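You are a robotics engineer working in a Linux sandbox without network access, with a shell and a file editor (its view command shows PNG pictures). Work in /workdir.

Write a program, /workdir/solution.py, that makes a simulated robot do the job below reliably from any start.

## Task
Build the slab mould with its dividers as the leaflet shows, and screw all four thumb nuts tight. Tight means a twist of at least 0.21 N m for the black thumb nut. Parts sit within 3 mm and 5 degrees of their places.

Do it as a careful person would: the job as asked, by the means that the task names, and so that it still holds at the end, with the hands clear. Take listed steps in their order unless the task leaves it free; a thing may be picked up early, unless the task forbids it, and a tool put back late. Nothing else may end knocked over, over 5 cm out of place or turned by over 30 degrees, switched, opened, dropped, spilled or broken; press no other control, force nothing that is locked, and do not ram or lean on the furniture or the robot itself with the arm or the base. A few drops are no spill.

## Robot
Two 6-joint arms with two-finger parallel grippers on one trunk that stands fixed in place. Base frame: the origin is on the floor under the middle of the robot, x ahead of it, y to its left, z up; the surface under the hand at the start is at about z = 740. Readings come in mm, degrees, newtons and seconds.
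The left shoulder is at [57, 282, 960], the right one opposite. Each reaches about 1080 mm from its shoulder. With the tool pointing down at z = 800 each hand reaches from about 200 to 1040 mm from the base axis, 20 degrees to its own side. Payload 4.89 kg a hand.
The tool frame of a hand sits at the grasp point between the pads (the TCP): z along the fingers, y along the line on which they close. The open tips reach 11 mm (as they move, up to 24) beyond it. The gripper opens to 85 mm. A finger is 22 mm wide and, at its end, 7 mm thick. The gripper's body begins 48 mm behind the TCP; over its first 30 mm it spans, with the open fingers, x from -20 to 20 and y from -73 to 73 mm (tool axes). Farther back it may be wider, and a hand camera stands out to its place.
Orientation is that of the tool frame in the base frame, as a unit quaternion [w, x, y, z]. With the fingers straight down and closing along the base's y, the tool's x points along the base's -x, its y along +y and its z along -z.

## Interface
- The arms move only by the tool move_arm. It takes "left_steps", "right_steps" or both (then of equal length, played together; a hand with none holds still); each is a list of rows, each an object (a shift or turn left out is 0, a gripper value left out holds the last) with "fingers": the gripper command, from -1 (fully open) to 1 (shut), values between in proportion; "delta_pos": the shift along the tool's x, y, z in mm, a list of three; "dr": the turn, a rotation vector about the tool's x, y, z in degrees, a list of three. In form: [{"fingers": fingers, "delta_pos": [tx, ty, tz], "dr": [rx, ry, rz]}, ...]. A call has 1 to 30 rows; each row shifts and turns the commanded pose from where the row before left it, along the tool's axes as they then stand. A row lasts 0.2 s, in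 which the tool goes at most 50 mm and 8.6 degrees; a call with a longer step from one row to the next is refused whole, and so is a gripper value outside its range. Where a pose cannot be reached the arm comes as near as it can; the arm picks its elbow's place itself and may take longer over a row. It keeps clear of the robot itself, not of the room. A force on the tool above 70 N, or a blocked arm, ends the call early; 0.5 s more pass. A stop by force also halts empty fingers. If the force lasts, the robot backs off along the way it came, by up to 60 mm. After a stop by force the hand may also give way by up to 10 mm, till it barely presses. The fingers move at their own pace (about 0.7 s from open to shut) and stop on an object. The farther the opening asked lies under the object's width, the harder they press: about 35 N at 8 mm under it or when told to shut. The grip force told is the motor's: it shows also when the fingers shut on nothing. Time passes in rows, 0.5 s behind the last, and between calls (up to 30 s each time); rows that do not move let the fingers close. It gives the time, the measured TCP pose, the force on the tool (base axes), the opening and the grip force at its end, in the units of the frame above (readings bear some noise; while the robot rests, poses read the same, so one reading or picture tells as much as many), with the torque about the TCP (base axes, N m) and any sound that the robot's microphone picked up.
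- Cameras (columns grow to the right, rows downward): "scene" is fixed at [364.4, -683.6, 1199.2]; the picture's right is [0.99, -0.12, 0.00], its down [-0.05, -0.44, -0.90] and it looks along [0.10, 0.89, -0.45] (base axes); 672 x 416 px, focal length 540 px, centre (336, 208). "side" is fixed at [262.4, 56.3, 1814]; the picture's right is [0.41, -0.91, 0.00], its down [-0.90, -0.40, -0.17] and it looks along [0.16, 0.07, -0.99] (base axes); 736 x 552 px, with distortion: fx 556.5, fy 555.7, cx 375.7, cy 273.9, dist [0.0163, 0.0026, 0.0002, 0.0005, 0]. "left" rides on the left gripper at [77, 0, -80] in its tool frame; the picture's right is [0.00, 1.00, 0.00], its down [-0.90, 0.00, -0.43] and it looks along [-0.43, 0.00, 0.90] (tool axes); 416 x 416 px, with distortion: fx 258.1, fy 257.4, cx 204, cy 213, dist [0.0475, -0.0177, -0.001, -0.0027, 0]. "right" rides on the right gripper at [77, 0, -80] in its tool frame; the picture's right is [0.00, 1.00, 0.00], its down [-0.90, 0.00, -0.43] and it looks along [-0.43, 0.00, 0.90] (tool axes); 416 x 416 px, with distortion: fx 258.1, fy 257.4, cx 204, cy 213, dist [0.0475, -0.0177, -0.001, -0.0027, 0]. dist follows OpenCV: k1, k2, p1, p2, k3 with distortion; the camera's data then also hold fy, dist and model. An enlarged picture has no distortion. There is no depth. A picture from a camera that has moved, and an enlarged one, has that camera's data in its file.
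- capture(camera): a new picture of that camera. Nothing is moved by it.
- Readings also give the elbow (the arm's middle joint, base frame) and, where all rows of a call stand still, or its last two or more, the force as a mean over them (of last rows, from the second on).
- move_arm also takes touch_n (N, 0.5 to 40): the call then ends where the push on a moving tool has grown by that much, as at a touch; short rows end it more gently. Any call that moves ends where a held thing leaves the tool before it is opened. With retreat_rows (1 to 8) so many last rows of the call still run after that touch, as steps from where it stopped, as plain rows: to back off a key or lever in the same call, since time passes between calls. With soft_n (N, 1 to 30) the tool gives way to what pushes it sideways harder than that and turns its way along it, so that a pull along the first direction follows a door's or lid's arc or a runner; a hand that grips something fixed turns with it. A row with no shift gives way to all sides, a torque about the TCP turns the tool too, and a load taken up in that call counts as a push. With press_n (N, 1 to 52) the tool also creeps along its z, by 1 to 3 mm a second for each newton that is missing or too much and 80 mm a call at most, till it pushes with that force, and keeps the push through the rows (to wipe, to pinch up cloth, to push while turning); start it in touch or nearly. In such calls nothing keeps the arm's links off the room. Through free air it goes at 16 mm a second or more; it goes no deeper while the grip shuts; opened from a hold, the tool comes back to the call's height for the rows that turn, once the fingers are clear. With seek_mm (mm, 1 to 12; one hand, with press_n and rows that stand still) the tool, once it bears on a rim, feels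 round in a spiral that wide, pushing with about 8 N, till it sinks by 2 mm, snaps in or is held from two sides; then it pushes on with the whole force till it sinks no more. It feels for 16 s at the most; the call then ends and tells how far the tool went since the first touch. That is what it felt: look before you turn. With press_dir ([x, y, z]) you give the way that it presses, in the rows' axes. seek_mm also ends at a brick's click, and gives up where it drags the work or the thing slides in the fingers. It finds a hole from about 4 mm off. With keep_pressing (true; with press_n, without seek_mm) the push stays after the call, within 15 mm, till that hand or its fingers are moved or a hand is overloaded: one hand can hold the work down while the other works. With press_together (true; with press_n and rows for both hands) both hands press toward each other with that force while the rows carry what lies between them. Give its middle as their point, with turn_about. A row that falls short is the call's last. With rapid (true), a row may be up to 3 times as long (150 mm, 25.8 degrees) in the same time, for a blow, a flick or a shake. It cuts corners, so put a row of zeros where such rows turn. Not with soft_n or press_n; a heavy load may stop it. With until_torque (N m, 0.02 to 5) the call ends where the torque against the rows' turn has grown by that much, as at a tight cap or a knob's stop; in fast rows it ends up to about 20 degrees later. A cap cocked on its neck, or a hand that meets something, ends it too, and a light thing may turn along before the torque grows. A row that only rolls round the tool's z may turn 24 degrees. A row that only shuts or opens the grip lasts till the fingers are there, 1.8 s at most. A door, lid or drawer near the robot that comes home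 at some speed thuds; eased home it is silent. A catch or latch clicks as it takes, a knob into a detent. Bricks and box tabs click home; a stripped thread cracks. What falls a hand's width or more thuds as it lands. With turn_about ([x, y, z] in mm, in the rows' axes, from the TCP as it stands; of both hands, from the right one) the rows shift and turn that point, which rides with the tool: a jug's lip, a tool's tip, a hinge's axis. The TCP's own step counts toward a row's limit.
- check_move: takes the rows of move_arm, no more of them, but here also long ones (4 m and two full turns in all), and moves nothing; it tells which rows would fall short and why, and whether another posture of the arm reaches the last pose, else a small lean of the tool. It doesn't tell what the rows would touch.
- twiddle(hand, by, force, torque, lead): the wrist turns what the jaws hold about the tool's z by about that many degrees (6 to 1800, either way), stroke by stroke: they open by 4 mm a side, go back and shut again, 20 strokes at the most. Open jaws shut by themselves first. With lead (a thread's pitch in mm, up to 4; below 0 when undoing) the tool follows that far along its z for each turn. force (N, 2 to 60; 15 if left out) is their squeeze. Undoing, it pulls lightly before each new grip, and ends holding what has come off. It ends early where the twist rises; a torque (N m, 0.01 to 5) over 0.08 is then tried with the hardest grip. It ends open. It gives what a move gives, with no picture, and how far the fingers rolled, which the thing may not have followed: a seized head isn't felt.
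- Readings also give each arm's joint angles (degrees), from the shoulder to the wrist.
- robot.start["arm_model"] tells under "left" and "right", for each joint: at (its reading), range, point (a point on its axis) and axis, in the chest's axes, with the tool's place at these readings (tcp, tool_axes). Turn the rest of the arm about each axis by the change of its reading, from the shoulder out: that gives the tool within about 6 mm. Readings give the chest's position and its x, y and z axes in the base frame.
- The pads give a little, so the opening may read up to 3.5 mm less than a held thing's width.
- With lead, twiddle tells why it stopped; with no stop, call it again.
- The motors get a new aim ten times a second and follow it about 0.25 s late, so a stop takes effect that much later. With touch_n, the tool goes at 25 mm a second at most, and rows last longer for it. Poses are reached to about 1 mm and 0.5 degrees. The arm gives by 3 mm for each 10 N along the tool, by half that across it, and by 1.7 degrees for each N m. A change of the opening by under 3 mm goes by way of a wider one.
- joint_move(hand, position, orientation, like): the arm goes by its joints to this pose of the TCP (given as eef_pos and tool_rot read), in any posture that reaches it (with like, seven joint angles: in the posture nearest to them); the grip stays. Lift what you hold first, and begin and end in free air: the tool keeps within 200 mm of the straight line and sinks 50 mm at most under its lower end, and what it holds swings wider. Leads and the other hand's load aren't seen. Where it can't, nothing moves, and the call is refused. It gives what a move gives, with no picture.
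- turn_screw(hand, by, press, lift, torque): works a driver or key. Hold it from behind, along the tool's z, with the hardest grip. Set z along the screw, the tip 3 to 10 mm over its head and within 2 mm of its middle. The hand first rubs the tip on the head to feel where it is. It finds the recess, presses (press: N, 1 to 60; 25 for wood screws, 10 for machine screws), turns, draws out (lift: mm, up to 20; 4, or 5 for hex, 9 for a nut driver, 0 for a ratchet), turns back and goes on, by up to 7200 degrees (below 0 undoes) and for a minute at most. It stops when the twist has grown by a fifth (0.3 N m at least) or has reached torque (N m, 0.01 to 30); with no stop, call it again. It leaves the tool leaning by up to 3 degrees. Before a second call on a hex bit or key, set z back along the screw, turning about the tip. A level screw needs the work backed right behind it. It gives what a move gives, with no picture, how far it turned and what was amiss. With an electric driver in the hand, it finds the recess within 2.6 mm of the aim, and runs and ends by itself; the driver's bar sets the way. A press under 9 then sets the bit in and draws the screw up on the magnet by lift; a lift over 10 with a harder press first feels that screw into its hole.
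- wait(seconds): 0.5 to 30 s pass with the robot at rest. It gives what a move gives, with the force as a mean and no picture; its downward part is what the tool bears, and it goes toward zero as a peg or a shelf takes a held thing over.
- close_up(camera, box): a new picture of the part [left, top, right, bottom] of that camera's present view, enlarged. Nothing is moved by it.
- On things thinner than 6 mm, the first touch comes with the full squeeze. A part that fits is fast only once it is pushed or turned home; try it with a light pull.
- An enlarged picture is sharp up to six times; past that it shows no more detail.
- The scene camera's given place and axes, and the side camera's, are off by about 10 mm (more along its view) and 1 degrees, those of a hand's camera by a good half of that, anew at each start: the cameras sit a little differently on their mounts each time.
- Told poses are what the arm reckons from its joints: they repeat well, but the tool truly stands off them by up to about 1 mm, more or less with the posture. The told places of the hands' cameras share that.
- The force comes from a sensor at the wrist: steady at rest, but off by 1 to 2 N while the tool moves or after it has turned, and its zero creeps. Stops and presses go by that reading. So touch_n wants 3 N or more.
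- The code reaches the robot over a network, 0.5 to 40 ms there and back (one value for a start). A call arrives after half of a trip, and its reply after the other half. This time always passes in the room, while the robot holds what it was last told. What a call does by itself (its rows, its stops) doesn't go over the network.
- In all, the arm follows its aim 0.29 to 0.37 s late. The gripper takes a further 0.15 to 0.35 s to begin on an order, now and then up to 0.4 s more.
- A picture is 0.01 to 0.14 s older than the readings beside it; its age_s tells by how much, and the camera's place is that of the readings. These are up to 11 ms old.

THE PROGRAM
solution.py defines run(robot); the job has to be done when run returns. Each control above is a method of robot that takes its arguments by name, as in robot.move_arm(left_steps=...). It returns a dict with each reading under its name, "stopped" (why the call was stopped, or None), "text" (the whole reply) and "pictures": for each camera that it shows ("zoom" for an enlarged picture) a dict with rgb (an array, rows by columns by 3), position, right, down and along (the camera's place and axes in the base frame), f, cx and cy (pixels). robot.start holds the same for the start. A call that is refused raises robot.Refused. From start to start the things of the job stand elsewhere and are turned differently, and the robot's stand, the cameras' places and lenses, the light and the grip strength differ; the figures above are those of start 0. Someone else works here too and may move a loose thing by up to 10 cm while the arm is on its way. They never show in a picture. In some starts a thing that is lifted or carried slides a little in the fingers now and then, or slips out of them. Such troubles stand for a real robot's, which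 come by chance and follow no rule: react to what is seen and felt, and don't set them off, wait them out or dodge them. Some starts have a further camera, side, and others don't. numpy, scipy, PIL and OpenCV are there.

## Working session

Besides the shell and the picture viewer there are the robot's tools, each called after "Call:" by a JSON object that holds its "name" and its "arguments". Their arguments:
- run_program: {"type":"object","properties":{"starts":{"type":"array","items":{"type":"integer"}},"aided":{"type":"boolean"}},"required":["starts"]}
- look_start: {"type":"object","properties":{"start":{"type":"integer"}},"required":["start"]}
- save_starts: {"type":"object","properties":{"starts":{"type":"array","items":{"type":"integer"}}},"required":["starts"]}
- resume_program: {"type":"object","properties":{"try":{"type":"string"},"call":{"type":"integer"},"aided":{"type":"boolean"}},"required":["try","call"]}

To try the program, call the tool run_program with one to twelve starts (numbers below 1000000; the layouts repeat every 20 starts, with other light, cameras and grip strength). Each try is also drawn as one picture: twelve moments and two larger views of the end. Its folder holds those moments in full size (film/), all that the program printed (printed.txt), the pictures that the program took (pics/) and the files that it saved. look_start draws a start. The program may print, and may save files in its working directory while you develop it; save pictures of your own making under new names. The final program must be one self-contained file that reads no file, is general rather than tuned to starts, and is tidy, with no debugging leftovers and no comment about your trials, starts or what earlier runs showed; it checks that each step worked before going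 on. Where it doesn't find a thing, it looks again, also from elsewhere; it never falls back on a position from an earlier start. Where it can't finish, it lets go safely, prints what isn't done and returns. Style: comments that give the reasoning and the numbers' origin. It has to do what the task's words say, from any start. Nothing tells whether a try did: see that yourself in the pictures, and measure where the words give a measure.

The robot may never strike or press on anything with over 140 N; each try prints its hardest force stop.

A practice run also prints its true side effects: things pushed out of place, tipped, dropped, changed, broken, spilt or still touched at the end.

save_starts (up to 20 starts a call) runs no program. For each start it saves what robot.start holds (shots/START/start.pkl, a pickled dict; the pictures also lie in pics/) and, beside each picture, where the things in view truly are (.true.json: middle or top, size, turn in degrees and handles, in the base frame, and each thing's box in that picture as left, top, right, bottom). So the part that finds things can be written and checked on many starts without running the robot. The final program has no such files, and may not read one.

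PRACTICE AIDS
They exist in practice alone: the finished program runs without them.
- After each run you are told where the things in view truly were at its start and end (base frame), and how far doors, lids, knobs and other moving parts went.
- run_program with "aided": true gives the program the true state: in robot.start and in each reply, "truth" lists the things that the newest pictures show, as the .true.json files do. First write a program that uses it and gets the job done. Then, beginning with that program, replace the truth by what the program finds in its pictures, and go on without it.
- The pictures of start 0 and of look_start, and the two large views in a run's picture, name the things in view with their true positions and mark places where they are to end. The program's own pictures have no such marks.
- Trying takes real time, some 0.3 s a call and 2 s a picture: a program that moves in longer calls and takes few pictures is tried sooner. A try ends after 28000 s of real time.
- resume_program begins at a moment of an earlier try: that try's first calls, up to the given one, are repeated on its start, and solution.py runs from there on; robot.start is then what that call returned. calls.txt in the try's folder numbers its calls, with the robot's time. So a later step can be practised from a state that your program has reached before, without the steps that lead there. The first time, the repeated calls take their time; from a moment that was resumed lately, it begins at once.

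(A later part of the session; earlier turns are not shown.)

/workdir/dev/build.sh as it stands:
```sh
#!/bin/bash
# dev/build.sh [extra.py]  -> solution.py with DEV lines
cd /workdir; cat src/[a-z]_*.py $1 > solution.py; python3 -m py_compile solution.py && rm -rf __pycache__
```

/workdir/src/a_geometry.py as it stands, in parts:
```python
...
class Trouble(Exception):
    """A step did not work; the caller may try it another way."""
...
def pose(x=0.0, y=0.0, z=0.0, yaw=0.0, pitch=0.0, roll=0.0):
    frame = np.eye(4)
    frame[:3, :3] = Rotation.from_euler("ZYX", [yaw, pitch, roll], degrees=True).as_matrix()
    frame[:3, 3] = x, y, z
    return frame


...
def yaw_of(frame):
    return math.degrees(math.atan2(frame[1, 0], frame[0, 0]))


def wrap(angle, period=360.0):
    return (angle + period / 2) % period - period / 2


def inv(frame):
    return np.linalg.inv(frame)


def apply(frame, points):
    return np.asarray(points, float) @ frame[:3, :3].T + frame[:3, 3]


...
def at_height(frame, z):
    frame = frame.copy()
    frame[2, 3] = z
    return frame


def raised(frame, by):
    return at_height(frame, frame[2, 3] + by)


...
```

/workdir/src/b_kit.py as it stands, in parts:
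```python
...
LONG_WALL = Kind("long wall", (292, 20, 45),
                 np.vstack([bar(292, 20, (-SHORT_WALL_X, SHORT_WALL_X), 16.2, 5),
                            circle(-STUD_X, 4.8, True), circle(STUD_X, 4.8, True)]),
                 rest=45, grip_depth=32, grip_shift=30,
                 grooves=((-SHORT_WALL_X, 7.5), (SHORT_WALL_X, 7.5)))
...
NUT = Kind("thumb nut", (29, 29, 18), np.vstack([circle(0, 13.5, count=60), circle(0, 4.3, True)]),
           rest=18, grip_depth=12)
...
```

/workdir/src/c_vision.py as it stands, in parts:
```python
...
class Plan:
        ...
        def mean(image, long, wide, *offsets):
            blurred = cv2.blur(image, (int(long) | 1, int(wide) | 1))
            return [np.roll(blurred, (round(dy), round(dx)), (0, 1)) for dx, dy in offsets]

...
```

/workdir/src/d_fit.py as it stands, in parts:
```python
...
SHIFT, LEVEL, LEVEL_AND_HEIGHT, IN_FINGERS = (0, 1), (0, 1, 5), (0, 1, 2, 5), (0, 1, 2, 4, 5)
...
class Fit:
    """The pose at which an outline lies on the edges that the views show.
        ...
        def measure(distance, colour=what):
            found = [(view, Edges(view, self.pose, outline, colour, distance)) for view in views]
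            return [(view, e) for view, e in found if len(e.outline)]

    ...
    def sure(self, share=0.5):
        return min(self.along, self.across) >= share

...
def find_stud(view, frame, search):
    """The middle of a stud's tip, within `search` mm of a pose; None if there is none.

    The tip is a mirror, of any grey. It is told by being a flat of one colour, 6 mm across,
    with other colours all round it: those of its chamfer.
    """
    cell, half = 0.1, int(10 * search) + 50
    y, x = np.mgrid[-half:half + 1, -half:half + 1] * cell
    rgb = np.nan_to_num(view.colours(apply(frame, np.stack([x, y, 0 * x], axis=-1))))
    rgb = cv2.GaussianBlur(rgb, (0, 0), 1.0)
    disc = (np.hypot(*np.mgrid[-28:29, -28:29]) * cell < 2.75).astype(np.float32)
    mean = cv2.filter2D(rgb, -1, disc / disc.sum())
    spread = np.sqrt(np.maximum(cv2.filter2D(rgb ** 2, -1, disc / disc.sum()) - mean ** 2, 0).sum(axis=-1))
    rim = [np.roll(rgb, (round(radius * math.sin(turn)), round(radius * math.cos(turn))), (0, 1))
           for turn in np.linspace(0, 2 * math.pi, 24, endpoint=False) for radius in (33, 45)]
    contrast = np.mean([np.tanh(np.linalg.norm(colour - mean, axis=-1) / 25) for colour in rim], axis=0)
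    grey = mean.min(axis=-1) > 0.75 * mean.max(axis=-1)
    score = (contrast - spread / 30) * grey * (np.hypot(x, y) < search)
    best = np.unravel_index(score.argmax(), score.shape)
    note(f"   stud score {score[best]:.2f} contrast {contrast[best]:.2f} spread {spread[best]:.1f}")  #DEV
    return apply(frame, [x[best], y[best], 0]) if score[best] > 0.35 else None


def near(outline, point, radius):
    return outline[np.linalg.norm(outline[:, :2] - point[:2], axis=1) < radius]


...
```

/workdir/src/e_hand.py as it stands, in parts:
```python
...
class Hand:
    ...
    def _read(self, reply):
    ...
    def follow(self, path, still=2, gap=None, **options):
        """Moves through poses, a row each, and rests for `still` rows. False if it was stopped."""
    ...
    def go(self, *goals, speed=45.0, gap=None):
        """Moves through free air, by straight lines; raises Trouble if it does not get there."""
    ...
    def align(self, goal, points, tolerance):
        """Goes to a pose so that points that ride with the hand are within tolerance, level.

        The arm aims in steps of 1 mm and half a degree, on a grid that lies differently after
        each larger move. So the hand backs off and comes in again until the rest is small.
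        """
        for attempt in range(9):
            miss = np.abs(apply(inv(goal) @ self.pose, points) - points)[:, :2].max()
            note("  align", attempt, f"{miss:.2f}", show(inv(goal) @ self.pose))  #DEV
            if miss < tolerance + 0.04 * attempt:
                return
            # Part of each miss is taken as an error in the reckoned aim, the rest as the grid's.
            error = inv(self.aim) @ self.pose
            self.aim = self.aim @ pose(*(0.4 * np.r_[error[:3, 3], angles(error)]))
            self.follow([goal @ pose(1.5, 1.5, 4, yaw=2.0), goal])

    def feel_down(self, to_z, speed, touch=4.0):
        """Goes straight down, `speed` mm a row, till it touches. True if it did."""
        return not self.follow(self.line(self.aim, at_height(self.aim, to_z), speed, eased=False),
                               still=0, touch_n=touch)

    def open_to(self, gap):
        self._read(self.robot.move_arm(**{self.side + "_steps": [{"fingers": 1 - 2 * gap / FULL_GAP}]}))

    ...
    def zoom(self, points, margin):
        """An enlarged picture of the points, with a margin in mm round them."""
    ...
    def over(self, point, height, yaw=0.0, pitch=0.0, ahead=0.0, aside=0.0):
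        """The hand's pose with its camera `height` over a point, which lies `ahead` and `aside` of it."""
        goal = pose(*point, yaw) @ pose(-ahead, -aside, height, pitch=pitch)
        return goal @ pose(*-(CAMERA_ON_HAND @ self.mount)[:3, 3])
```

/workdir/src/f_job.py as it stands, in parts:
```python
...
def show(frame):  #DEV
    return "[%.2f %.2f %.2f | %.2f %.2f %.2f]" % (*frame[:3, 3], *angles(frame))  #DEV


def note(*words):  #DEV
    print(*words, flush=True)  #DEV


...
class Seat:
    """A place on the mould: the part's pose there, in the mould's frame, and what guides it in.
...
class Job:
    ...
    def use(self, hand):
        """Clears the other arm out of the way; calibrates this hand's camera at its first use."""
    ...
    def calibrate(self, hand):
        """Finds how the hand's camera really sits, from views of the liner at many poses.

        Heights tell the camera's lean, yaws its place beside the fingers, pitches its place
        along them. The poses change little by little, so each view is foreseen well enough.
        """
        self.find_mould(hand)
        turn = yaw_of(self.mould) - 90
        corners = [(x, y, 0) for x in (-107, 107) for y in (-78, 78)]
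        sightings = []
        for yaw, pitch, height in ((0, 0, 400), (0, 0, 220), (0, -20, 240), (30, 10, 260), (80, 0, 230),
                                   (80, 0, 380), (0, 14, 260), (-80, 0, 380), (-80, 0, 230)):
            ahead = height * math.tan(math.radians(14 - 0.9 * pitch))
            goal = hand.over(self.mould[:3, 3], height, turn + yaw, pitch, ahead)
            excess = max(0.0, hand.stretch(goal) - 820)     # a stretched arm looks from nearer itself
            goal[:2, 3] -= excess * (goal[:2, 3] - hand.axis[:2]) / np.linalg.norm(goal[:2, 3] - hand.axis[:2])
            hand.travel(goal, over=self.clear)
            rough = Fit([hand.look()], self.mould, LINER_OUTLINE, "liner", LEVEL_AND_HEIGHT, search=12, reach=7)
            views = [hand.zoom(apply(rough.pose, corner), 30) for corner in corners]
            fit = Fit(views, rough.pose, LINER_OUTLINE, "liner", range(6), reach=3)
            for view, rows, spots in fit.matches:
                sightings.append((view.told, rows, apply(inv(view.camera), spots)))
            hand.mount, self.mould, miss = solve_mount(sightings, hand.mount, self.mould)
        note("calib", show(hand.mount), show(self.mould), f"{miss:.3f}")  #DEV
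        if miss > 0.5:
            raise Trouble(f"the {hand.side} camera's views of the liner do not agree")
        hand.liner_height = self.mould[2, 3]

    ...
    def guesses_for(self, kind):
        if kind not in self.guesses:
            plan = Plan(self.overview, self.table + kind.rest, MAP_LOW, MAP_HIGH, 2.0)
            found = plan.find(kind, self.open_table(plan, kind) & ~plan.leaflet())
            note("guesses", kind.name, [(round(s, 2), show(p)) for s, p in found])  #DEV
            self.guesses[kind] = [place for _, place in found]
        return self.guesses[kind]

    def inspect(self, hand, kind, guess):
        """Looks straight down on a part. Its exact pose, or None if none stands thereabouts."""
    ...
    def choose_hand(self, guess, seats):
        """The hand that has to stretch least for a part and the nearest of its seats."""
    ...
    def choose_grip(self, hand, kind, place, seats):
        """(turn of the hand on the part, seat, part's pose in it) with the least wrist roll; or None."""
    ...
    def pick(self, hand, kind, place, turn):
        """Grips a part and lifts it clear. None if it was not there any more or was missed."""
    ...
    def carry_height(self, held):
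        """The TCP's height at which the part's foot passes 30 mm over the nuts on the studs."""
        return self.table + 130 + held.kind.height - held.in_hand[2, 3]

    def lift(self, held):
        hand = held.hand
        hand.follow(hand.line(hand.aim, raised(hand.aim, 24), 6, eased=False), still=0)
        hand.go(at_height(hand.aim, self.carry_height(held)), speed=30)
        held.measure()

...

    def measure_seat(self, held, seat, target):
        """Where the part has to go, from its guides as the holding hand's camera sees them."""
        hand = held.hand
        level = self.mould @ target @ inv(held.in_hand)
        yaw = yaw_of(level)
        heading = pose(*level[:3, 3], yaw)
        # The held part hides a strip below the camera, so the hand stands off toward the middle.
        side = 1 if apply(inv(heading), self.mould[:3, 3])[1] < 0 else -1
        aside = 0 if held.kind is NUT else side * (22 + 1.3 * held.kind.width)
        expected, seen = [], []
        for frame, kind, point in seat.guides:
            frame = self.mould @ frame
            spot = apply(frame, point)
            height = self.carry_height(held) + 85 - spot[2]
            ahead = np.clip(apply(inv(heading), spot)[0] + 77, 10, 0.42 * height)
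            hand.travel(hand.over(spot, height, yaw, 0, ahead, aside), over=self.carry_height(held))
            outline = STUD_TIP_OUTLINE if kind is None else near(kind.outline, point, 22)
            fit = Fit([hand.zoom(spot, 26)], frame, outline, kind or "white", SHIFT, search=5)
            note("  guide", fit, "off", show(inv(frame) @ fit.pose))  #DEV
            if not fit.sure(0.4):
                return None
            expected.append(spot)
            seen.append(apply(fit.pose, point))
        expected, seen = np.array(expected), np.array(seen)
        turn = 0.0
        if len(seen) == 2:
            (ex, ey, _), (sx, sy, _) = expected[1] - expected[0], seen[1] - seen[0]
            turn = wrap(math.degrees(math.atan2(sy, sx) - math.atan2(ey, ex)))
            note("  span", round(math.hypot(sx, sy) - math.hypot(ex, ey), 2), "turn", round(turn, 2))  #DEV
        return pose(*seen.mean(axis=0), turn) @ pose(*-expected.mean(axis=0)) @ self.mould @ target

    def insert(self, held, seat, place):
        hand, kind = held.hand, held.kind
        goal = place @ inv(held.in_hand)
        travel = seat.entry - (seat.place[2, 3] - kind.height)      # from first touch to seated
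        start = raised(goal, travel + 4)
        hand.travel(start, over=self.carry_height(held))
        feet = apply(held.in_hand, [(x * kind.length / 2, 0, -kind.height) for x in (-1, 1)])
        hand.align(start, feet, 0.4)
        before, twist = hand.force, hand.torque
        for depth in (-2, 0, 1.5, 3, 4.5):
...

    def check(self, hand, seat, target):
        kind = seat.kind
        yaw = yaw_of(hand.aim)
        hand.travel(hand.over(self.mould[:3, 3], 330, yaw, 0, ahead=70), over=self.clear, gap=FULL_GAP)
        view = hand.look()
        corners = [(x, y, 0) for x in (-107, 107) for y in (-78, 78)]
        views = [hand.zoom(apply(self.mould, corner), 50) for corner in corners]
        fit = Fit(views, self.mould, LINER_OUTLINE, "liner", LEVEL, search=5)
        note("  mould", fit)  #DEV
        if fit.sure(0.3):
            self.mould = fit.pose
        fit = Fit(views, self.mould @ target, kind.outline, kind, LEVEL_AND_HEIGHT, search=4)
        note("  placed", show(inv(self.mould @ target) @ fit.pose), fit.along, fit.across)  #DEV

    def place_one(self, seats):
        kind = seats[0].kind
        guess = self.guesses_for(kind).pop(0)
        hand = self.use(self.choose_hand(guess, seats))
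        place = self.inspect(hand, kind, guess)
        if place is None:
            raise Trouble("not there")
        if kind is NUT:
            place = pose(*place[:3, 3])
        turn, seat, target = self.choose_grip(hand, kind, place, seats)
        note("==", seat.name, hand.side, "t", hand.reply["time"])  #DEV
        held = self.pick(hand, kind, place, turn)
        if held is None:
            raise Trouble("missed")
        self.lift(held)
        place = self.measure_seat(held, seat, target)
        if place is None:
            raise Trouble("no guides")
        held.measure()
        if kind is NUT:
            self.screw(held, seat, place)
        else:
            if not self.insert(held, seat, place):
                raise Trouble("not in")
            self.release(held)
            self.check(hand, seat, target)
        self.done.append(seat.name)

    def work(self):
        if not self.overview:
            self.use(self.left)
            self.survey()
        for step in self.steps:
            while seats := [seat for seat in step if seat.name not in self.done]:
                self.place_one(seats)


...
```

View /workdir/view/a.png

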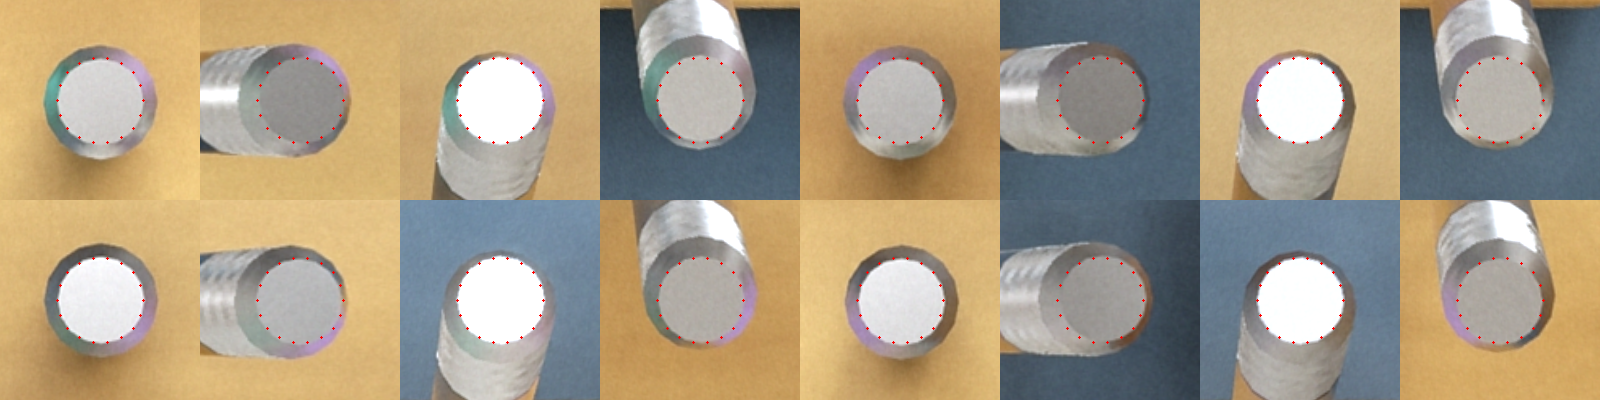

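```bash
cd /workdir && python3 - <<'E'
s=open('src/d_fit.py').read()
s=s.replace("    score = (contrast - spread / 30) * grey * (np.hypot(x, y) < search)\n","    score = cv2.GaussianBlur(contrast - spread / 30, (0, 0), 1.0) * grey * (np.hypot(x, y) < search)\n")
open('src/d_fit.py','w').write(s)

s=open('src/f_job.py').read()
s=s.replace('''        for yaw, pitch, height in ((0, 0, 400), (0, 0, 220), (0, -20, 240), (30, 10, 260), (80, 0, 230),
                                   (80, 0, 380), (0, 14, 260), (-80, 0, 380), (-80, 0, 230)):
            ahead = height * math.tan(math.radians(14 - 0.9 * pitch))
            goal = hand.over(self.mould[:3, 3], height, turn + yaw, pitch, ahead)
''','''        for yaw, pitch, height, aside in ((0, 0, 400, 0), (0, 0, 220, 0), (0, -20, 240, 0), (30, 10, 260, 0),
                                          (80, 0, 230, 0), (80, 0, 380, 0), (0, 14, 300, -120), (0, 14, 300, 120),
                                          (-80, 0, 380, 0), (-80, 0, 230, 0)):
            ahead = height * math.tan(math.radians(14 - 0.9 * pitch))
            goal = hand.over(self.mould[:3, 3], height, turn + yaw, pitch, ahead, aside)
''')
s=s.replace('''        Heights tell the camera's lean, yaws its place beside the fingers, pitches its place
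        along them.''','''        Heights tell the camera's lean, shifts its turn, yaws its place beside the fingers and
        pitches its place along them.''')

a=s.index('    def measure_seat(self'); b=s.index('    def check(self')
s=s[:a]+'''    def measure_seat(self, held, seat, target):
        """Where the part has to go, from its guides as the holding hand's camera sees them."""
        hand = held.hand
        level = self.mould @ target @ inv(held.in_hand)
        yaw = yaw_of(level)
        heading = pose(*level[:3, 3], yaw)
        # The held part hides a strip below the camera, so the hand stands off toward the middle.
        side = 1 if apply(inv(heading), self.mould[:3, 3])[1] < 0 else -1
        aside = 0 if held.kind is NUT else side * (22 + 1.3 * held.kind.width)
        expected, seen = [], []
        for frame, kind, point in seat.guides:
            frame = self.mould @ frame
            spot = apply(frame, point)
            height = self.carry_height(held) + 85 - spot[2]
            ahead = 0 if held.kind is NUT else np.clip(apply(inv(heading), spot)[0] + 77, 10, 0.25 * height)
            hand.travel(hand.over(spot, height, yaw, 0, ahead, aside), over=self.carry_height(held))
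            view = hand.zoom(spot, 26)
            if kind is None:
                found = find_stud(view, frame, 6)
            else:
                fit = Fit([view], frame, near(kind.outline, point, 22), kind, SHIFT, search=5)
                note("  guide", fit)  #DEV
                found = apply(fit.pose, point) if fit.sure(0.4) else None
            if found is None:
                return None
            note("  guide off", np.round((found - spot) @ heading[:3, :3], 2))  #DEV
            expected.append(spot)
            seen.append(found)
        expected, seen = np.array(expected), np.array(seen)
        turn = 0.0
        if len(seen) == 2:
            (ex, ey, _), (sx, sy, _) = expected[1] - expected[0], seen[1] - seen[0]
            turn = wrap(math.degrees(math.atan2(sy, sx) - math.atan2(ey, ex)))
            note("  span", round(math.hypot(sx, sy) - math.hypot(ex, ey), 2), "turn", round(turn, 2))  #DEV
        return pose(*seen.mean(axis=0), turn) @ pose(*-expected.mean(axis=0)) @ self.mould @ target

    def insert(self, held, seat, place):
        hand, kind = held.hand, held.kind
        goal = place @ inv(held.in_hand)
        travel = seat.entry - (seat.place[2, 3] - kind.height)      # from first touch to seated
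        hand.travel(raised(goal, travel + 4), over=self.carry_height(held))
        feet = apply(held.in_hand, [(x * kind.length / 2, 0, -kind.height) for x in (-1, 1)])
        for k, (dx, dy, turn) in enumerate(((0, 0, 0), (0.8, 0, 0), (-0.8, 0, 0), (0, 0.8, 0), (0, -0.8, 0), (0, 0, 0.8), (0, 0, -0.8))):
            start = raised(place @ pose(dx, dy, 0, math.degrees(2 * turn / kind.length)) @ inv(held.in_hand), travel + 4)
            hand.follow([start])
            hand.align(start, feet, 0.35)
            hand.tare()
            for depth in (2, 4, 7):
                hand.follow([at_height(hand.aim, goal[2, 3] + travel - depth)], still=3)
                force, torque = hand.load()
                note("  probe", k, depth, show(inv(goal) @ hand.pose), np.round(force, 1), np.round(torque, 2))  #DEV
                if force[2] > 2.5 or abs(torque[1]) > 0.2:
                    break
            else:
                break
        else:
            return False
        for _ in range(6):
            touched = hand.feel_down(goal[2, 3] + 2, 3.0, 7) or hand.feel_down(goal[2, 3] - 4, 1.0, 5)
            hand.follow([], still=3)
            force, torque = hand.load()
            note("  down", touched, show(inv(goal) @ hand.pose), np.round(force, 1), np.round(torque, 2))  #DEV
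            if hand.pose[2, 3] - goal[2, 3] < 1.5:
                held.measure()
                return True
            give = np.clip(0.2 * force[:2], -1, 1)
            hand.follow([hand.aim @ pose(*give, 2, np.clip(2 * torque[2], -0.5, 0.5))])
        return False

    def screw(self, held, seat, place):
        hand = held.hand
        goal = place @ inv(held.in_hand)
        travel = seat.entry - (seat.place[2, 3] - NUT.height)
        start = raised(goal, travel + 4)
        hand.travel(start, over=self.carry_height(held))
        hand.align(start, apply(held.in_hand, [(0, 0, -NUT.height)]), 0.3)
        hand.tare()
        touched = hand.feel_down(goal[2, 3] - 2, 1.0, 4)
        note("  nut down", touched, show(inv(goal) @ hand.pose), *hand.load())  #DEV
        held.measure()
        for _ in range(4):
            hand._read(self.robot.twiddle(hand=hand.side, by=1800, force=15, torque=0.3, lead=1.25))
            note("  twiddled", show(inv(goal) @ hand.pose))  #DEV
            if hand.reply["stopped"]:
                break
        hand.aim = hand.pose
        hand.open_to(45)
        hand.go(raised(hand.aim, 30))

    def release(self, held):
        hand = held.hand
        hand.open_to(held.kind.width + 10)
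        hand.go(raised(hand.aim, held.kind.grip_depth + 10), speed=15)

'''+s[b:]

a=s.index('    def place_one(self'); b=s.index('    def work(self')
s=s[:a]+'''    def set_down(self, held, place):
        """Stands the held part on a flat place and lets go; gives its pose there."""
        hand = held.hand
        goal = place @ inv(held.in_hand)
        hand.travel(raised(goal, 8), over=self.carry_height(held))
        hand.feel_down(goal[2, 3] - 4, 1.5)
        place = at_height(hand.pose @ held.in_hand, place[2, 3])
        self.release(held)
        return pose(*place[:3, 3], yaw_of(place))

    def place_one(self, seats):
        kind = seats[0].kind
        guess = self.guesses_for(kind).pop(0)
        hand = self.use(self.choose_hand(guess, seats))
        place = self.inspect(hand, kind, guess)
        if place is None:
            raise Trouble("not there")
        if kind is NUT:
            place = pose(*place[:3, 3], wrap(yaw_of(self.mould @ seats[0].place), 180))
        if self.choose_grip(hand, kind, place, seats) is None:
            note("== flip")  #DEV
            stand = Seat("the liner", kind, pose(0, 0, kind.height), [], 0)
            turn, _, target = self.choose_grip(hand, kind, place, [stand, Seat("", kind, pose(0, 0, kind.height, 180), [], 0)])
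            held = self.pick(hand, kind, place, turn)
            self.lift(held)
            place = self.set_down(held, self.mould @ target)
        turn, seat, target = self.choose_grip(hand, kind, place, seats)
        note("==", seat.name, hand.side, "t", hand.reply["time"])  #DEV
        held = self.pick(hand, kind, place, turn)
        if held is None:
            raise Trouble("missed")
        self.lift(held)
        place = self.measure_seat(held, seat, target)
        if place is None:
            raise Trouble("no guides")
        held.measure()
        if kind is NUT:
            self.screw(held, seat, place)
        else:
            if not self.insert(held, seat, place):
                raise Trouble("not in")
            self.release(held)
            self.check(hand, seat, target)
        self.done.append(seat.name)

'''+s[b:]
open('src/f_job.py','w').write(s)

s=open('src/e_hand.py').read()
s=s.replace('''    def open_to(self, gap):''','''    def tare(self):
        """Takes the present force and torque as zero; the sensor's own zero creeps."""
        self.follow([], still=3)
        self.zero = self.force, self.torque

    def load(self):
        """The force and the torque on the tool since tare(), in the hand's axes."""
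        axes = self.pose[:3, :3]
        return (self.force - self.zero[0]) @ axes, (self.torque - self.zero[1]) @ axes

    def open_to(self, gap):''')
s=s.replace('''            note("  align", attempt, f"{miss:.2f}", show(inv(goal) @ self.pose))  #DEV
            if miss < tolerance + 0.04 * attempt:
''','''            if miss < tolerance + 0.04 * attempt:
                note("  align", attempt, f"{miss:.2f}")  #DEV
''')
open('src/e_hand.py','w').write(s)
E
echo '{}' > dev/cfg.json; dev/build.sh dev/harness.py
cat > dev/log.sh <<'E'
#!/bin/bash
# dev/log.sh RUNDIRGLOB [from-pattern]
for d in /workdir/runs/$1; do echo "##### $d"; grep -v -e '^  File' -e '^    [a-z~^]' -e '^stopped: stopped in row.*as much as was asked' $d/log.txt | sed -n "/${2:-.}/,\$p" | cut -c1-${W:-170} | sed 's/ 0.00 0.00\]/]/g; s/along/al/g; s/across/ac/g'; done
E
chmod +x dev/log.sh
```

```text
(no output)
```

Call:
{"name": "run_program", "arguments": {"starts": [0,2]}}

```text
start 0: the program ran to its end; ended at 211 s after 199 calls; force stops 0; side effects: slab side is still touched; picture: runs/012_start0/film.png
truly, at the start (base frame, mm): mould base middle [525.0, 164.0, 782.0], turned -91.0 degrees; long mould wall middle [553.0, 572.0, 762.0], turned 15.0 degrees; short mould wall middle [438.0, 408.0, 762.0], turned -94.0 degrees; long divider middle [478.0, -209.0, 783.0], turned 0.0 degrees; dark batten middle [355.0, 190.0, 747.0], turned 1.0 degrees; long mould wall middle [437.0, 464.0, 762.0], turned 0.0 degrees; short mould wall middle [477.0, 352.0, 762.0], turned 96.0 degrees; long divider middle [478.0, -245.0, 783.0], turned 0.0 degrees; dark batten middle [295.0, 257.0, 747.0], turned 179.0 degrees; short divider middle [478.0, -65.0, 783.0],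 turned 0.0 degrees; short divider middle [478.0, -101.0, 783.0], turned 0.0 degrees; short divider middle [478.0, -137.0, 783.0], turned 0.0 degrees; short divider middle [478.0, -173.0, 783.0], turned 0.0 degrees; black thumb nut middle [640.0, -114.0, 749.0], turned -38.0 degrees; black thumb nut middle [306.0, 79.0, 749.0], turned -176.0 degrees; black thumb nut middle [337.0, -116.0, 749.0], turned -6.0 degrees
truly, at the end (base frame, mm): mould base middle [524.0, 166.0, 782.0], turned -91.0 degrees; long mould wall middle [612.0, 166.0, 836.0], turned 89.0 degrees; short mould wall middle [438.0, 408.0, 762.0], turned -94.0 degrees; long divider middle [478.0, -209.0, 783.0], turned 0.0 degrees; dark batten middle [355.0, 190.0, 747.0], turned 1.0 degrees; long mould wall middle [437.0, 464.0, 762.0], turned 0.0 degrees; short mould wall middle [477.0, 352.0, 762.0], turned 96.0 degrees; long divider middle [478.0, -245.0, 783.0], turned 0.0 degrees; dark batten middle [295.0, 257.0, 747.0], turned 179.0 degrees; short divider middle [478.0, -65.0, 783.0], turned 0.0 degrees; short divider middle [478.0, -101.0, 783.0], turned 0.0 degrees; short divider middle [478.0, -137.0, 783.0], turned 0.0 degrees; short divider middle [478.0, -173.0, 783.0], turned 0.0 degrees; black thumb nut middle [640.0, -114.0, 749.0], turned -38.0 degrees; black thumb nut middle [306.0, 79.0, 749.0], turned -176.0 degrees; black thumb nut middle [337.0, -116.0, 749.0], turned -6.0 degrees
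 line 1169, in work
    self.place_one(seats)
    ~~~~~~~~~~~~~~^^^^^^^
  File "solution.py", line 1228, in _wrapped
    return _place_one(self, *a)
  File "solution.py", line 1158, in place_one
    raise Trouble("not in")
<run_path>.Trouble: not in

start 2: the program ran to its end; ended at 495 s after 409 calls; force stops 0; side effects: none; picture: runs/012_start2/film.png
truly, at the start (base frame, mm): mould base middle [633.0, 91.0, 782.0], turned -99.0 degrees; long mould wall middle [697.0, 396.0, 762.0], turned 179.0 degrees; short mould wall middle [612.0, 304.0, 762.0], turned -86.0 degrees; long divider middle [648.0, -265.0, 783.0], turned -7.0 degrees; dark batten middle [469.0, 195.0, 747.0], turned -4.0 degrees; long mould wall middle [712.0, 520.0, 762.0], turned -9.0 degrees; short mould wall middle [465.0, 449.0, 762.0], turned 160.0 degrees; long divider middle [644.0, -301.0, 783.0], turned -7.0 degrees; dark batten middle [411.0, 236.0, 747.0], turned 179.0 degrees; short divider middle [665.0, -122.0, 783.0], turned -7.0 degrees; short divider middle [661.0, -158.0, 783.0], turned -7.0 degrees; short divider middle [657.0, -194.0, 783.0], turned -7.0 degrees; short divider middle [653.0, -229.0, 783.0], turned -7.0 degrees; black thumb nut middle [450.0, -150.0, 749.0], turned 72.0 degrees; black thumb nut middle [426.0, -88.0, 749.0], turned -149.0 degrees; black thumb nut middle [428.0, -7.0, 749.0], turned 115.0 degrees
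truly, at the end (base frame, mm): mould base middle [633.0, 91.0, 782.0], turned -99.0 degrees; long mould wall middle [546.0, 105.0, 779.0], turned -99.0 degrees; short mould wall middle [651.0, 206.0, 779.0], turned -99.0 degrees; long divider middle [607.0, 96.0, 788.0], turned 81.0 degrees; dark batten middle [469.0, 195.0, 747.0], turned -4.0 degrees; long mould wall middle [721.0, 78.0, 779.0], turned 81.0 degrees; short mould wall middle [615.0, -23.0, 779.0], turned 81.0 degrees; long divider middle [660.0, 88.0, 788.0], turned 81.0 degrees; dark batten middle [411.0, 236.0, 747.0], turned 179.0 degrees; short divider middle [665.0, -122.0, 783.0], turned -7.0 degrees; short divider middle [661.0, -158.0, 783.0], turned -7.0 degrees; short divider middle [657.0, -194.0, 783.0], turned -7.0 degrees; short divider middle [653.0, -229.0, 783.0], turned -7.0 degrees; black thumb nut middle [450.0, -150.0, 749.0], turned 72.0 degrees; black thumb nut middle [426.0, -88.0, 749.0], turned -149.0 degrees; black thumb nut middle [428.0, -7.0, 749.0], turned 115.0 degrees
 line 1169, in work
    self.place_one(seats)
    ~~~~~~~~~~~~~~^^^^^^^
  File "solution.py", line 1228, in _wrapped
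    return _place_one(self, *a)
  File "solution.py", line 1148, in place_one
    raise Trouble("missed")
<run_path>.Trouble: missed
```

```bash
cd /workdir && dev/log.sh '012_start*'
```

```text
##### /workdir/runs/012_start0
mould [518.71 170.95 756.50 | 88.42] al 1.00 ac 1.00 g 1.23
calib [-6.65 0.80 9.79 | -0.22 0.26 -0.28] [523.84 163.80 755.87 | 88.68] 0.077
mould [519.57 164.98 755.87 | 88.37] al 1.00 ac 1.00 g 0.59
calib [1.88 6.20 2.32 | -0.44 -0.15 0.18] [524.70 164.76 757.62 | 88.78] 0.098
#### saved at call 142 done 0 t 130.0
guesses long wall [(0.93, '[552.00 572.00 786.12 | 14.00]'), (0.86, '[440.00 464.00 786.12 | 0.00]')]
inspect long wall [552.00 572.00 784.37 | 14.00] -> [553.00 571.50 784.37 | 16.00]
  fits [552.35 571.80 784.37 | 15.42] al 1.00 ac 1.00 g -0.25 [552.33 571.79 784.37 | -164.58] al 0.66 ac 0.96 g -0.25
== far long wall left t 138.7
  hover [552.40 571.61 784.37 | 15.39] al 1.00 ac 1.00 g -0.18 moved [-0.00 -0.19 0.00 | -0.03]
  align 2 0.51
  gap 19.9 force [-0.2  0.3  0.1]
  gripped [552.26 571.95 784.37 | 15.27] al 1.00 ac 1.00 g -0.20 in hand [30.26 -0.44 8.17 | -0.35 0.05 -0.06]
  loose [30.35 -0.28 6.98 | -0.34 -0.07 -0.06]
  held change [-0.06 -0.09 0.65 | -0.09 -0.62 -0.00] 1.00 1.00 gap 19.9
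missed by [-0.38 -0.04 -1.79 | -0.11 -0.16 0.00]
   stud score 0.82 contrast 0.94 spread 3.3
  guide off [-1.    0.81  0.  ]
   stud score 0.80 contrast 0.91 spread 3.0
  guide off [-1.2   0.41  0.  ]
  span -0.2 turn -0.09
  held change [0.37 -0.04 -1.84 | -0.23 -0.13 0.01] 1.00 0.99 gap 19.9
  align 5 0.40
  probe 0 2 [0.11 0.47 66.23 | -0.18 -0.35 -0.14] [-1.5 -1.9  0.5] [-0.01 -0.28 -0.15]
  align 3 0.28
  probe 1 2 [0.31 0.28 66.03 | -0.19 -0.19 -0.14] [-2.5 -0.7  0.8] [-0.01  0.05 -0.05]
  probe 1 4 [0.21 0.17 63.43 | -0.19 -0.19 -0.14] [-0.6 -0.   0.4] [-0.04 -0.02 -0.03]
  probe 1 7 [0.41 0.07 61.43 | -0.19 -0.03 -0.14] [-2.7  0.1  1.6] [-0.07  0.09 -0.02]
  down True [0.31 -0.13 56.23 | -0.02 -0.03 -0.14] [ 4.4  0.9 -1. ] [-0.13  0.65 -0.14]
  down True [1.01 -0.02 56.13 | -0.19 0.06 0.26] [ 0.9  0.7 -1.4] [-0.08  0.49 -0.09]
  down True [1.51 0.09 56.23 | -0.19 0.06 0.26] [4.  2.8 1.1] [-0.16  0.26 -0.08]
  down True [1.89 0.99 56.22 | -0.43 0.22 0.10] [ 0.7  0.8 -0.9] [-0.09  0.42 -0.07]
  down True [2.49 1.00 56.02 | -0.67 -0.11 -0.06] [ 4.   1.  -0.9] [-0.08  0.46 -0.07]
  down True [2.89 1.21 56.32 | -0.51 0.05 -0.06] [ 0.8  1.2 -0.9] [-0.12  0.47  0.01]
Traceback (most recent call last):
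<run_path>.Trouble: not in

##### /workdir/runs/012_start2
mould [632.03 89.06 756.50 | 81.04] al 1.00 ac 1.00 g -1.05
calib [2.04 -1.67 -5.85 | -0.16 0.14 -0.37] [632.86 91.79 757.06 | 81.22] 0.069
mould [632.17 82.29 757.06 | 80.99] al 1.00 ac 1.00 g -0.44
calib [4.99 4.16 -3.14 | -0.07 0.56 0.28] [633.46 91.18 758.39 | 81.17] 0.074
#### saved at call 142 done 0 t 131.9
guesses long wall [(0.85, '[710.00 520.00 786.89 | 170.00]'), (0.81, '[696.00 398.00 786.89 | 0.00]')]
inspect long wall [710.00 520.00 785.56 | 170.00] -> [711.00 519.50 785.56 | 170.00]
  fits [711.27 520.31 785.56 | 170.83] al 0.66 ac 0.96 g -0.20 [711.30 520.31 785.56 | -9.17] al 0.93 ac 1.00 g -0.19
== far long wall left t 141.3
  hover [711.02 520.59 785.56 | -9.16] al 1.00 ac 1.00 g -0.21 moved [-0.32 0.24 0.00 | 0.01]
  align 2 0.55
  gap 20.0 force [ 0.2 -0.3  0.8]
  gripped [711.35 521.90 785.56 | -9.30] al 0.68 ac 1.00 g -0.23 in hand [30.29 0.21 8.10 | -0.26 0.03 -0.13]
  loose [30.18 0.23 6.31 | -0.21 -0.02 -0.13]
  held change [-0.37 -0.01 0.33 | 0.05 -0.26 0.00] 1.00 1.00 gap 20.0
   stud score 0.81 contrast 0.97 spread 4.1
  guide off [0.3 0.8 0. ]
   stud score 0.76 contrast 0.91 spread 3.6
  guide off [0.4 0.9 0. ]
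  span 0.1 turn 0.02
  held change [-0.60 -0.61 -2.26 | -0.21 -0.65 0.00] 1.00 0.95 gap 20.0
  align 5 0.28
  probe 0 2 [-0.46 -0.03 65.46 | -0.05 -0.21 -0.03] [-0.2 -0.  -0.3] [ 0.02 -0.06 -0.02]
  probe 0 4 [-0.34 -0.21 63.36 | -0.05 -0.21 -0.03] [-0.3  0.4 -0.4] [-0.07 -0.04  0.  ]
  probe 0 7 [-0.53 -0.25 60.46 | -0.05 -0.21 -0.03] [-0.  -0.5 -0.8] [ 0.05 -0.   -0.01]
  down True [-0.35 0.26 1.16 | -0.05 -0.21 -0.03] [-5.2  0.8 -0.8] [-0.14 -0.65 -0.02]
  held change [0.51 -0.68 -4.48 | -0.17 1.79 -0.01] 0.84 0.99 gap 20.0
  mould [632.69 91.51 757.06 | 81.22] al 1.00 ac 1.00 g -0.03
  placed [0.48 0.49 -0.25 | 0.05] 1.0 0.5866141732283464
#### saved at call 186 done 1 t 196.1
inspect long wall [696.00 398.00 785.56 | 0.00] -> [695.50 397.50 785.56 | 0.00]
  fits [696.81 397.03 785.56 | -0.80] al 0.62 ac 0.95 g -0.19 [696.83 397.02 785.56 | 179.20] al 0.86 ac 1.00 g -0.19
== near long wall left t 201.0
  hover [696.72 397.11 785.56 | 179.26] al 0.92 ac 1.00 g -0.20 moved [0.11 -0.08 0.00 | 0.06]
  align 0 0.23
  gap 20.0 force [-0.3 -0.4 -0.5]
  gripped [696.70 397.69 785.56 | 179.14] al 0.59 ac 1.00 g -0.25 in hand [30.61 0.22 8.89 | 179.98 -0.09 -0.20]
  loose [30.20 0.12 6.92 | 179.94 -0.00 -0.20]
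  held change [-0.08 0.01 0.01 | 0.01 -0.02 0.00] 1.00 1.00 gap 20.0
   stud score 0.85 contrast 1.00 spread 2.2
  guide off [0.1 0.1 0. ]
   stud score 0.73 contrast 1.00 spread 6.1
  guide off [-0.  -0.2  0. ]
  span -0.1 turn -0.07
  held change [-0.14 0.80 -3.29 | -0.42 -0.80 0.00] 0.57 0.93 gap 20.0
  align 3 0.47
  probe 0 2 [0.51 -0.02 64.98 | 0.06 -0.01 -0.03] [ 0.3  0.1 -0.2] [-0.01  0.05  0.  ]
  probe 0 4 [0.40 0.07 63.48 | 0.06 -0.01 -0.03] [0.2 0.4 0. ] [-0.08  0.03  0.02]
  probe 0 7 [0.21 -0.05 60.58 | 0.06 -0.01 -0.03] [0.1 0.2 0.1] [-0.02 -0.    0.02]
  down True [-0.13 -0.18 1.58 | 0.06 -0.10 -0.11] [-5.8  0.6 -0.1] [-0.11 -0.84  0.05]
  down True [-0.76 -0.08 1.48 | 0.06 -0.10 -0.11] [-4.9  0.9 -0.4] [-0.17 -0.7   0.01]
  held change [-0.60 -0.12 0.89 | 0.13 0.48 0.00] 1.00 1.00 gap 20.0
  mould [632.94 91.58 757.06 | 81.22] al 1.00 ac 1.00 g -0.03
  placed [0.19 0.23 -0.76 | 0.03] 1.0 0.6461538461538462
#### saved at call 229 done 2 t 254.2
guesses short wall [(0.86, '[464.00 454.00 785.56 | 70.00]'), (0.76, '[616.00 304.00 785.56 | 4.00]'), (0.48, '[440.00 732.00 785.56 | 0.00]
inspect short wall [464.00 454.00 785.56 | 70.00] -> [465.00 449.00 785.56 | 70.00]
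  fits [464.62 449.85 785.56 | 70.40] al 1.00 ac 1.00 g -0.28 [464.51 449.53 785.56 | -109.60] al 0.38 ac 0.93 g -0.30
== right short wall left t 260.8
  hover [464.25 449.48 785.56 | 70.42] al 0.69 ac 0.91 g -0.39 moved [-0.47 0.22 0.00 | 0.02]
  align 2 0.41
  gap 14.7 force [-0.3 -0.1 -0.1]
  gripped [463.58 449.46 785.56 | 70.58] al 0.88 ac 0.94 g -0.11 in hand [1.97 0.29 8.73 | 0.21 0.02 0.10]
  loose [3.00 0.15 8.58 | -0.07 -3.29 0.10]
  held change [0.15 0.12 -0.14 | 0.06 -0.25 -0.00] 1.00 1.00 gap 14.7
missed by [-1.31 -1.78 -1.07 | 0.15 -0.33 0.14]
  guide [720.68 78.38 801.56 | 81.22] al 0.79 ac 0.77 g -0.41
  guide off [-0.27  0.34  0.  ]
missed by [0.86 1.09 1.23 | -0.31 0.32 -0.26]
  guide [544.36 105.27 801.56 | -98.78] al 0.54 ac 0.87 g 0.37
  guide off [-0.63  0.02  0.  ]
  span 0.36 turn 0.11
  held change [-0.26 -0.00 -1.62 | 0.16 3.19 0.01] 1.00 0.94 gap 14.7
  align 0 0.27
  probe 0 2 [-0.22 -0.59 43.27 | 0.04 -0.19 0.35] [ 0.2 -0.4  0. ] [0.06 0.07 0.04]
  probe 0 4 [-0.02 -0.56 40.67 | 0.04 -0.19 0.35] [ 0.3 -0.5  0. ] [0.06 0.08 0.02]
  probe 0 7 [-0.12 -0.57 37.47 | 0.04 -0.19 0.35] [-0.   0.2 -0.6] [-0.05  0.03  0.  ]
  down True [-0.46 -0.36 1.47 | 0.04 0.04 0.33] [1.2 4.6 2. ] [-0.66  0.31 -0.01]
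  held change [0.15 -0.13 -2.66 | -0.00 4.21 0.02] 1.00 0.89 gap 14.7
  mould [632.65 91.78 757.06 | 81.22] al 1.00 ac 1.00 g 0.11
  placed [0.55 -0.72 -2.02 | -0.01] 1.0 1.0
#### saved at call 269 done 3 t 307.5
missed by [-0.19 0.93 -1.63 | 0.11 -0.14 -0.43]
inspect short wall [616.00 304.00 785.56 | 4.00] -> [608.00 305.00 785.56 | 4.00]
  fits [611.90 304.89 785.56 | 4.08] al 0.38 ac 0.94 g -0.22 [611.51 304.85 785.56 | -175.91] al 1.00 ac 1.00 g -0.20
== left short wall left t 312.0
  hover [610.73 304.57 785.56 | -175.90] al 1.00 ac 1.00 g -0.10 moved [0.79 0.22 0.00 | 0.02]
  align 1 0.17
  gap 14.7 force [ 0.2 -0.3  0.3]
  gripped [611.09 305.57 785.56 | -175.91] al 1.00 ac 1.00 g -0.16 in hand [2.36 0.33 8.29 | -179.87 -0.19 -0.04]
  loose [2.58 0.27 6.48 | -179.88 -0.33 -0.04]
  held change [0.35 0.20 2.83 | -0.32 4.51 -0.01] 0.69 0.99 gap 14.7
  guide [720.69 78.44 801.56 | 81.22] al 0.71 ac 0.97 g -0.46
  guide off [0.04 0.25 0.  ]
  guide [544.56 104.85 801.56 | -98.78] al 0.86 ac 0.58 g 0.01
  guide off [-0.05 -0.53  0.  ]
  span 0.1 turn 0.27
  held change [0.05 0.06 0.18 | -0.04 0.66 -0.00] 1.00 0.99 gap 14.7
  align 1 0.30
  probe 0 2 [0.26 -0.12 43.14 | 0.15 0.32 0.26] [ 0.8 -0.2 -0.3] [-0.01  0.11  0.02]
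  probe 0 4 [0.26 -0.12 40.94 | 0.15 0.32 0.26] [ 0.5  0.2 -0.2] [-0.03  0.08  0.04]
  probe 0 7 [0.36 -0.20 38.44 | 0.15 0.32 0.26] [ 0.4 -0.  -0.5] [0.   0.06 0.03]
  down True [0.68 -0.41 1.24 | 0.15 0.21 0.27] [0.2 0.3 0.6] [-0.05  0.02  0.03]
  held change [-0.16 0.02 -0.22 | -0.02 0.22 0.00] 1.00 1.00 gap 14.7
missed by [-1.41 0.97 1.01 | -0.00 0.10 -0.24]
  mould [630.11 92.06 757.06 | 81.23] al 0.98 ac 0.50 g 0.03
  placed [-2.58 -1.17 -1.66 | 0.29] 1.0 0.7610062893081762
#### saved at call 309 done 4 t 356.2
guesses long divider [(0.83, '[646.00 -300.00 814.56 | 173.00]'), (0.76, '[650.00 -264.00 814.56 | 173.00]'), (0.41, '[354.00 -446.00 814.56 | 90.00 0
missed by [1.10 1.20 -1.30 | -0.23 -0.23 0.00]
inspect long divider [646.00 -300.00 815.89 | 173.00] -> [647.00 -300.50 815.89 | 173.00]
  fits [643.16 -300.14 815.89 | 173.26] al 0.80 ac 0.99 g -0.11
== far long divider right t 369.8
  hover [642.91 -300.03 815.89 | 173.25] al 1.00 ac 0.93 g -0.10 moved [0.26 -0.08 0.00 | -0.00]
  align 2 0.54
  gap 3.9 force [ 0.1 -0.5  0.3]
  gripped [642.94 -299.42 815.89 | 173.23] al 0.94 ac 0.98 g -0.07 in hand [0.34 0.41 3.60 | -179.91 -0.14 0.18]
  loose [0.45 0.48 4.16 | -179.74 2.43 0.18]
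  held change [1.62 0.30 -2.71 | -1.09 -12.03 0.06] 0.59 0.77 gap 3.9
  guide [615.23 -22.70 802.89 | -8.77] al 1.00 ac 0.82 g 0.01
  guide off [-0.18 -2.8   0.  ]
  guide [650.53 206.15 802.89 | 171.23] al 1.00 ac 0.67 g -0.21
  guide off [ 0.37 -2.78  0.  ]
  span 0.55 turn 0.0
  held change [-0.29 0.12 -0.14 | -0.23 -0.90 0.00] 0.75 0.68 gap 3.9
  align 6 0.20
  probe 0 2 [0.25 0.37 43.21 | -0.07 -0.02 -0.16] [-0.9 -0.5  1. ] [ 0.06 -0.02 -0.02]
  probe 0 4 [-0.43 0.16 41.61 | -0.07 -0.02 -0.16] [-3.  -0.4  2.1] [ 0.06 -0.11 -0.01]
  probe 0 7 [-0.47 0.35 37.61 | -0.07 0.46 -0.20] [-3.6  0.2 -0.1] [0.02 0.19 0.02]
  down True [-0.33 0.06 0.11 | -0.07 0.33 0.13] [-6.8  0.1  4.8] [-0.18 -0.18 -0.01]
  held change [0.18 0.21 -1.23 | -0.54 -5.23 0.02] 0.81 0.81 gap 3.9
  mould [633.87 91.19 758.39 | 81.19] al 0.89 ac 1.00 g 0.00
  placed [-1.79 -0.37 -1.80 | -0.05] 0.975 0.7243589743589743
#### saved at call 355 done 5 t 423.1
missed by [1.37 0.38 -2.56 | -0.03 0.47 0.38]
inspect long divider [650.00 -264.00 815.89 | 173.00] -> [648.00 -264.50 815.89 | 173.00]
  fits [647.15 -264.55 815.89 | 173.24] al 0.80 ac 0.99 g -0.08
== near long divider right t 429.3
  hover [647.45 -264.68 815.89 | 173.23] al 0.94 ac 0.86 g -0.10 moved [-0.31 0.09 0.00 | -0.01]
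  align 0 0.25
  gap 3.9 force [-0.9  0.8  0.3]
  gripped [647.20 -264.08 815.89 | 173.22] al 0.72 ac 0.88 g -0.08 in hand [-0.64 0.36 3.47 | -179.95 -0.09 0.13]
  loose [-0.67 0.45 4.23 | -179.78 2.32 0.13]
  held change [1.65 0.24 -3.24 | -1.07 -12.53 0.04] 0.75 0.79 gap 3.9
  guide [615.33 -22.32 802.89 | -8.81] al 1.00 ac 0.88 g -0.03
  guide off [0.49 0.95 0.  ]
  guide [650.50 206.81 802.89 | 171.19] al 1.00 ac 0.81 g -0.23
  guide off [1.31 1.27 0.  ]
  span 0.82 turn 0.09
  held change [0.35 0.38 -2.51 | -0.99 -8.35 0.07] 0.66 0.88 gap 3.9
  align 4 0.26
  probe 0 2 [-0.17 -0.07 42.48 | 0.02 0.00 -0.20] [-0.9 -0.2  0.6] [-0.    0.01 -0.01]
  probe 0 4 [-0.50 0.08 41.08 | 0.10 -0.16 -0.19] [-2.2  0.1  2.7] [ 0.02 -0.01  0.01]
  align 3 0.43
  probe 1 2 [-0.87 0.53 42.48 | -0.15 -0.01 -0.36] [-0.3  0.4  0.4] [-0.04 -0.05  0.01]
  probe 1 4 [-0.99 0.61 40.38 | -0.15 -0.01 -0.36] [-0.2  0.2  0.8] [-0.04 -0.06  0.02]
  probe 1 7 [-0.98 0.51 37.18 | -0.15 -0.01 -0.36] [-0.6  0.1  0.4] [-0.02 -0.09  0.01]
  down True [-1.30 0.18 -0.02 | -0.15 0.07 -0.29] [-3.4  1.3  5.5] [-0.16 -0.35  0.02]
  held change [-1.27 0.54 -4.09 | -0.69 -5.92 0.03] 0.69 0.95 gap 3.9
  mould [633.54 91.09 758.39 | 81.17] al 0.85 ac 1.00 g -0.00
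  placed [-1.67 -0.63 -1.90 | -0.10] 0.875 1.0
#### saved at call 403 done 6 t 485.6
guesses short divider [(0.78, '[664.00 -120.00 815.89 | 173.00]'), (0.71, '[658.00 -156.00 815.89 | 173.00]'), (0.71, '[652.00 -230.00 815.89 | 173.00
inspect short divider [664.00 -120.00 815.89 | 173.00] -> [668.00 -122.00 815.89 | 173.00]
  fits [666.30 -121.91 815.89 | 173.24] al 0.50 ac 0.99 g -0.07
== short divider 1 right t 491.5
  hover [671.35 -121.82 815.89 | 173.27] al 0.00 ac 0.97 g 0.49 moved [-5.00 -0.69 0.00 | 0.03]
Traceback (most recent call last):
<run_path>.Trouble: missed
```

```bash
cd /workdir && cat > dev/x_play.py <<'E'
seats=job.steps[0]; kind=LONG_WALL
guess=job.guesses_for(kind).pop(0); hand=job.use(job.left)
place=job.inspect(hand,kind,guess)
turn,seat,target=job.choose_grip(hand,kind,place,seats)
held=job.pick(hand,kind,place,turn); job.lift(held)
place=job.measure_seat(held,seat,target); held.measure()
goal=place@inv(held.in_hand); travel=67.5
hand.travel(raised(goal,travel+4),over=job.carry_height(held))
def rep(tag):
    f,t=hand.load(); note(tag,show(inv(goal)@hand.pose),np.round(f,1),np.round(t,2),"raw",hand.force,hand.torque)
hand.tare(); rep("tare")
hand.feel_down(goal[2,3]+travel+2,1.0,7); rep("fd"); hand.follow([],still=3); rep("rest")
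for d in (2,4,7):
    hand.follow([raised(goal,travel-d)],still=3); rep("d%d"%d)
base=raised(goal,travel-7)
for axis in (0,1):
    for sg in (1,-1):
        for k in (1,2,3):
            v=np.zeros(2); v[axis]=sg*k
            hand.follow([base@pose(*v)],still=3); rep("xy"[axis]+str(sg*k))
            if abs(hand.load()[0][axis])>1.5: break
        hand.follow([base],still=3); rep("back")
note(hand.reply["text"])
hand.feel_down(goal[2,3]+40,1.0,7); rep("fd"); note(hand.reply["text"]); hand.follow([],still=3); rep("rest"); hand._read(robot.wait(seconds=2)); rep("wait")
robot.close_up(camera="scene",box=[300,100,480,280])
E
echo '{"exec":"/workdir/dev/x_play.py","resume":"/workdir/runs/012_start0/state_142.pkl"}' > dev/cfg.json
```

```text
(no output)
```

Call:
{"name": "resume_program", "arguments": {"try": "012_start0", "call": 142}}

```text
start 0: the program ran to its end; ended at 199 s after 46 calls; force stops 0; side effects: slab side is still touched; picture: runs/013_start0/film.png
truly, at the start (base frame, mm): mould base middle [525.0, 164.0, 782.0], turned -91.0 degrees; long mould wall middle [553.0, 572.0, 762.0], turned 15.0 degrees; short mould wall middle [438.0, 408.0, 762.0], turned -94.0 degrees; long divider middle [478.0, -209.0, 783.0], turned 0.0 degrees; dark batten middle [355.0, 190.0, 747.0], turned 1.0 degrees; long mould wall middle [437.0, 464.0, 762.0], turned 0.0 degrees; short mould wall middle [477.0, 352.0, 762.0], turned 96.0 degrees; long divider middle [478.0, -245.0, 783.0], turned 0.0 degrees; dark batten middle [295.0, 257.0, 747.0], turned 179.0 degrees; short divider middle [478.0, -65.0, 783.0], turned 0.0 degrees; short divider middle [478.0, -101.0, 783.0], turned 0.0 degrees; short divider middle [478.0, -137.0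, 783.0], turned 0.0 degrees; short divider middle [478.0, -173.0, 783.0], turned 0.0 degrees; black thumb nut middle [640.0, -114.0, 749.0], turned -38.0 degrees; black thumb nut middle [306.0, 79.0, 749.0], turned -176.0 degrees; black thumb nut middle [337.0, -116.0, 749.0], turned -6.0 degrees
truly, at the end (base frame, mm): mould base middle [525.0, 164.0, 782.0], turned -91.0 degrees; long mould wall middle [613.0, 162.0, 838.0], turned 89.0 degrees; short mould wall middle [438.0, 408.0, 762.0], turned -94.0 degrees; long divider middle [478.0, -209.0, 783.0], turned 0.0 degrees; dark batten middle [355.0, 190.0, 747.0], turned 1.0 degrees; long mould wall middle [437.0, 464.0, 762.0], turned 0.0 degrees; short mould wall middle [477.0, 352.0, 762.0], turned 96.0 degrees; long divider middle [478.0, -245.0, 783.0], turned 0.0 degrees; dark batten middle [295.0, 257.0, 747.0], turned 179.0 degrees; short divider middle [478.0, -65.0, 783.0], turned 0.0 degrees; short divider middle [478.0, -101.0, 783.0], turned 0.0 degrees; short divider middle [478.0, -137.0, 783.0], turned 0.0 degrees; short divider middle [478.0, -173.0, 783.0], turned 0.0 degrees; black thumb nut middle [640.0, -114.0, 749.0], turned -38.0 degrees; black thumb nut middle [306.0, 79.0, 749.0], turned -176.0 degrees; black thumb nut middle [337.0, -116.0, 749.0], turned -6.0 degrees
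```

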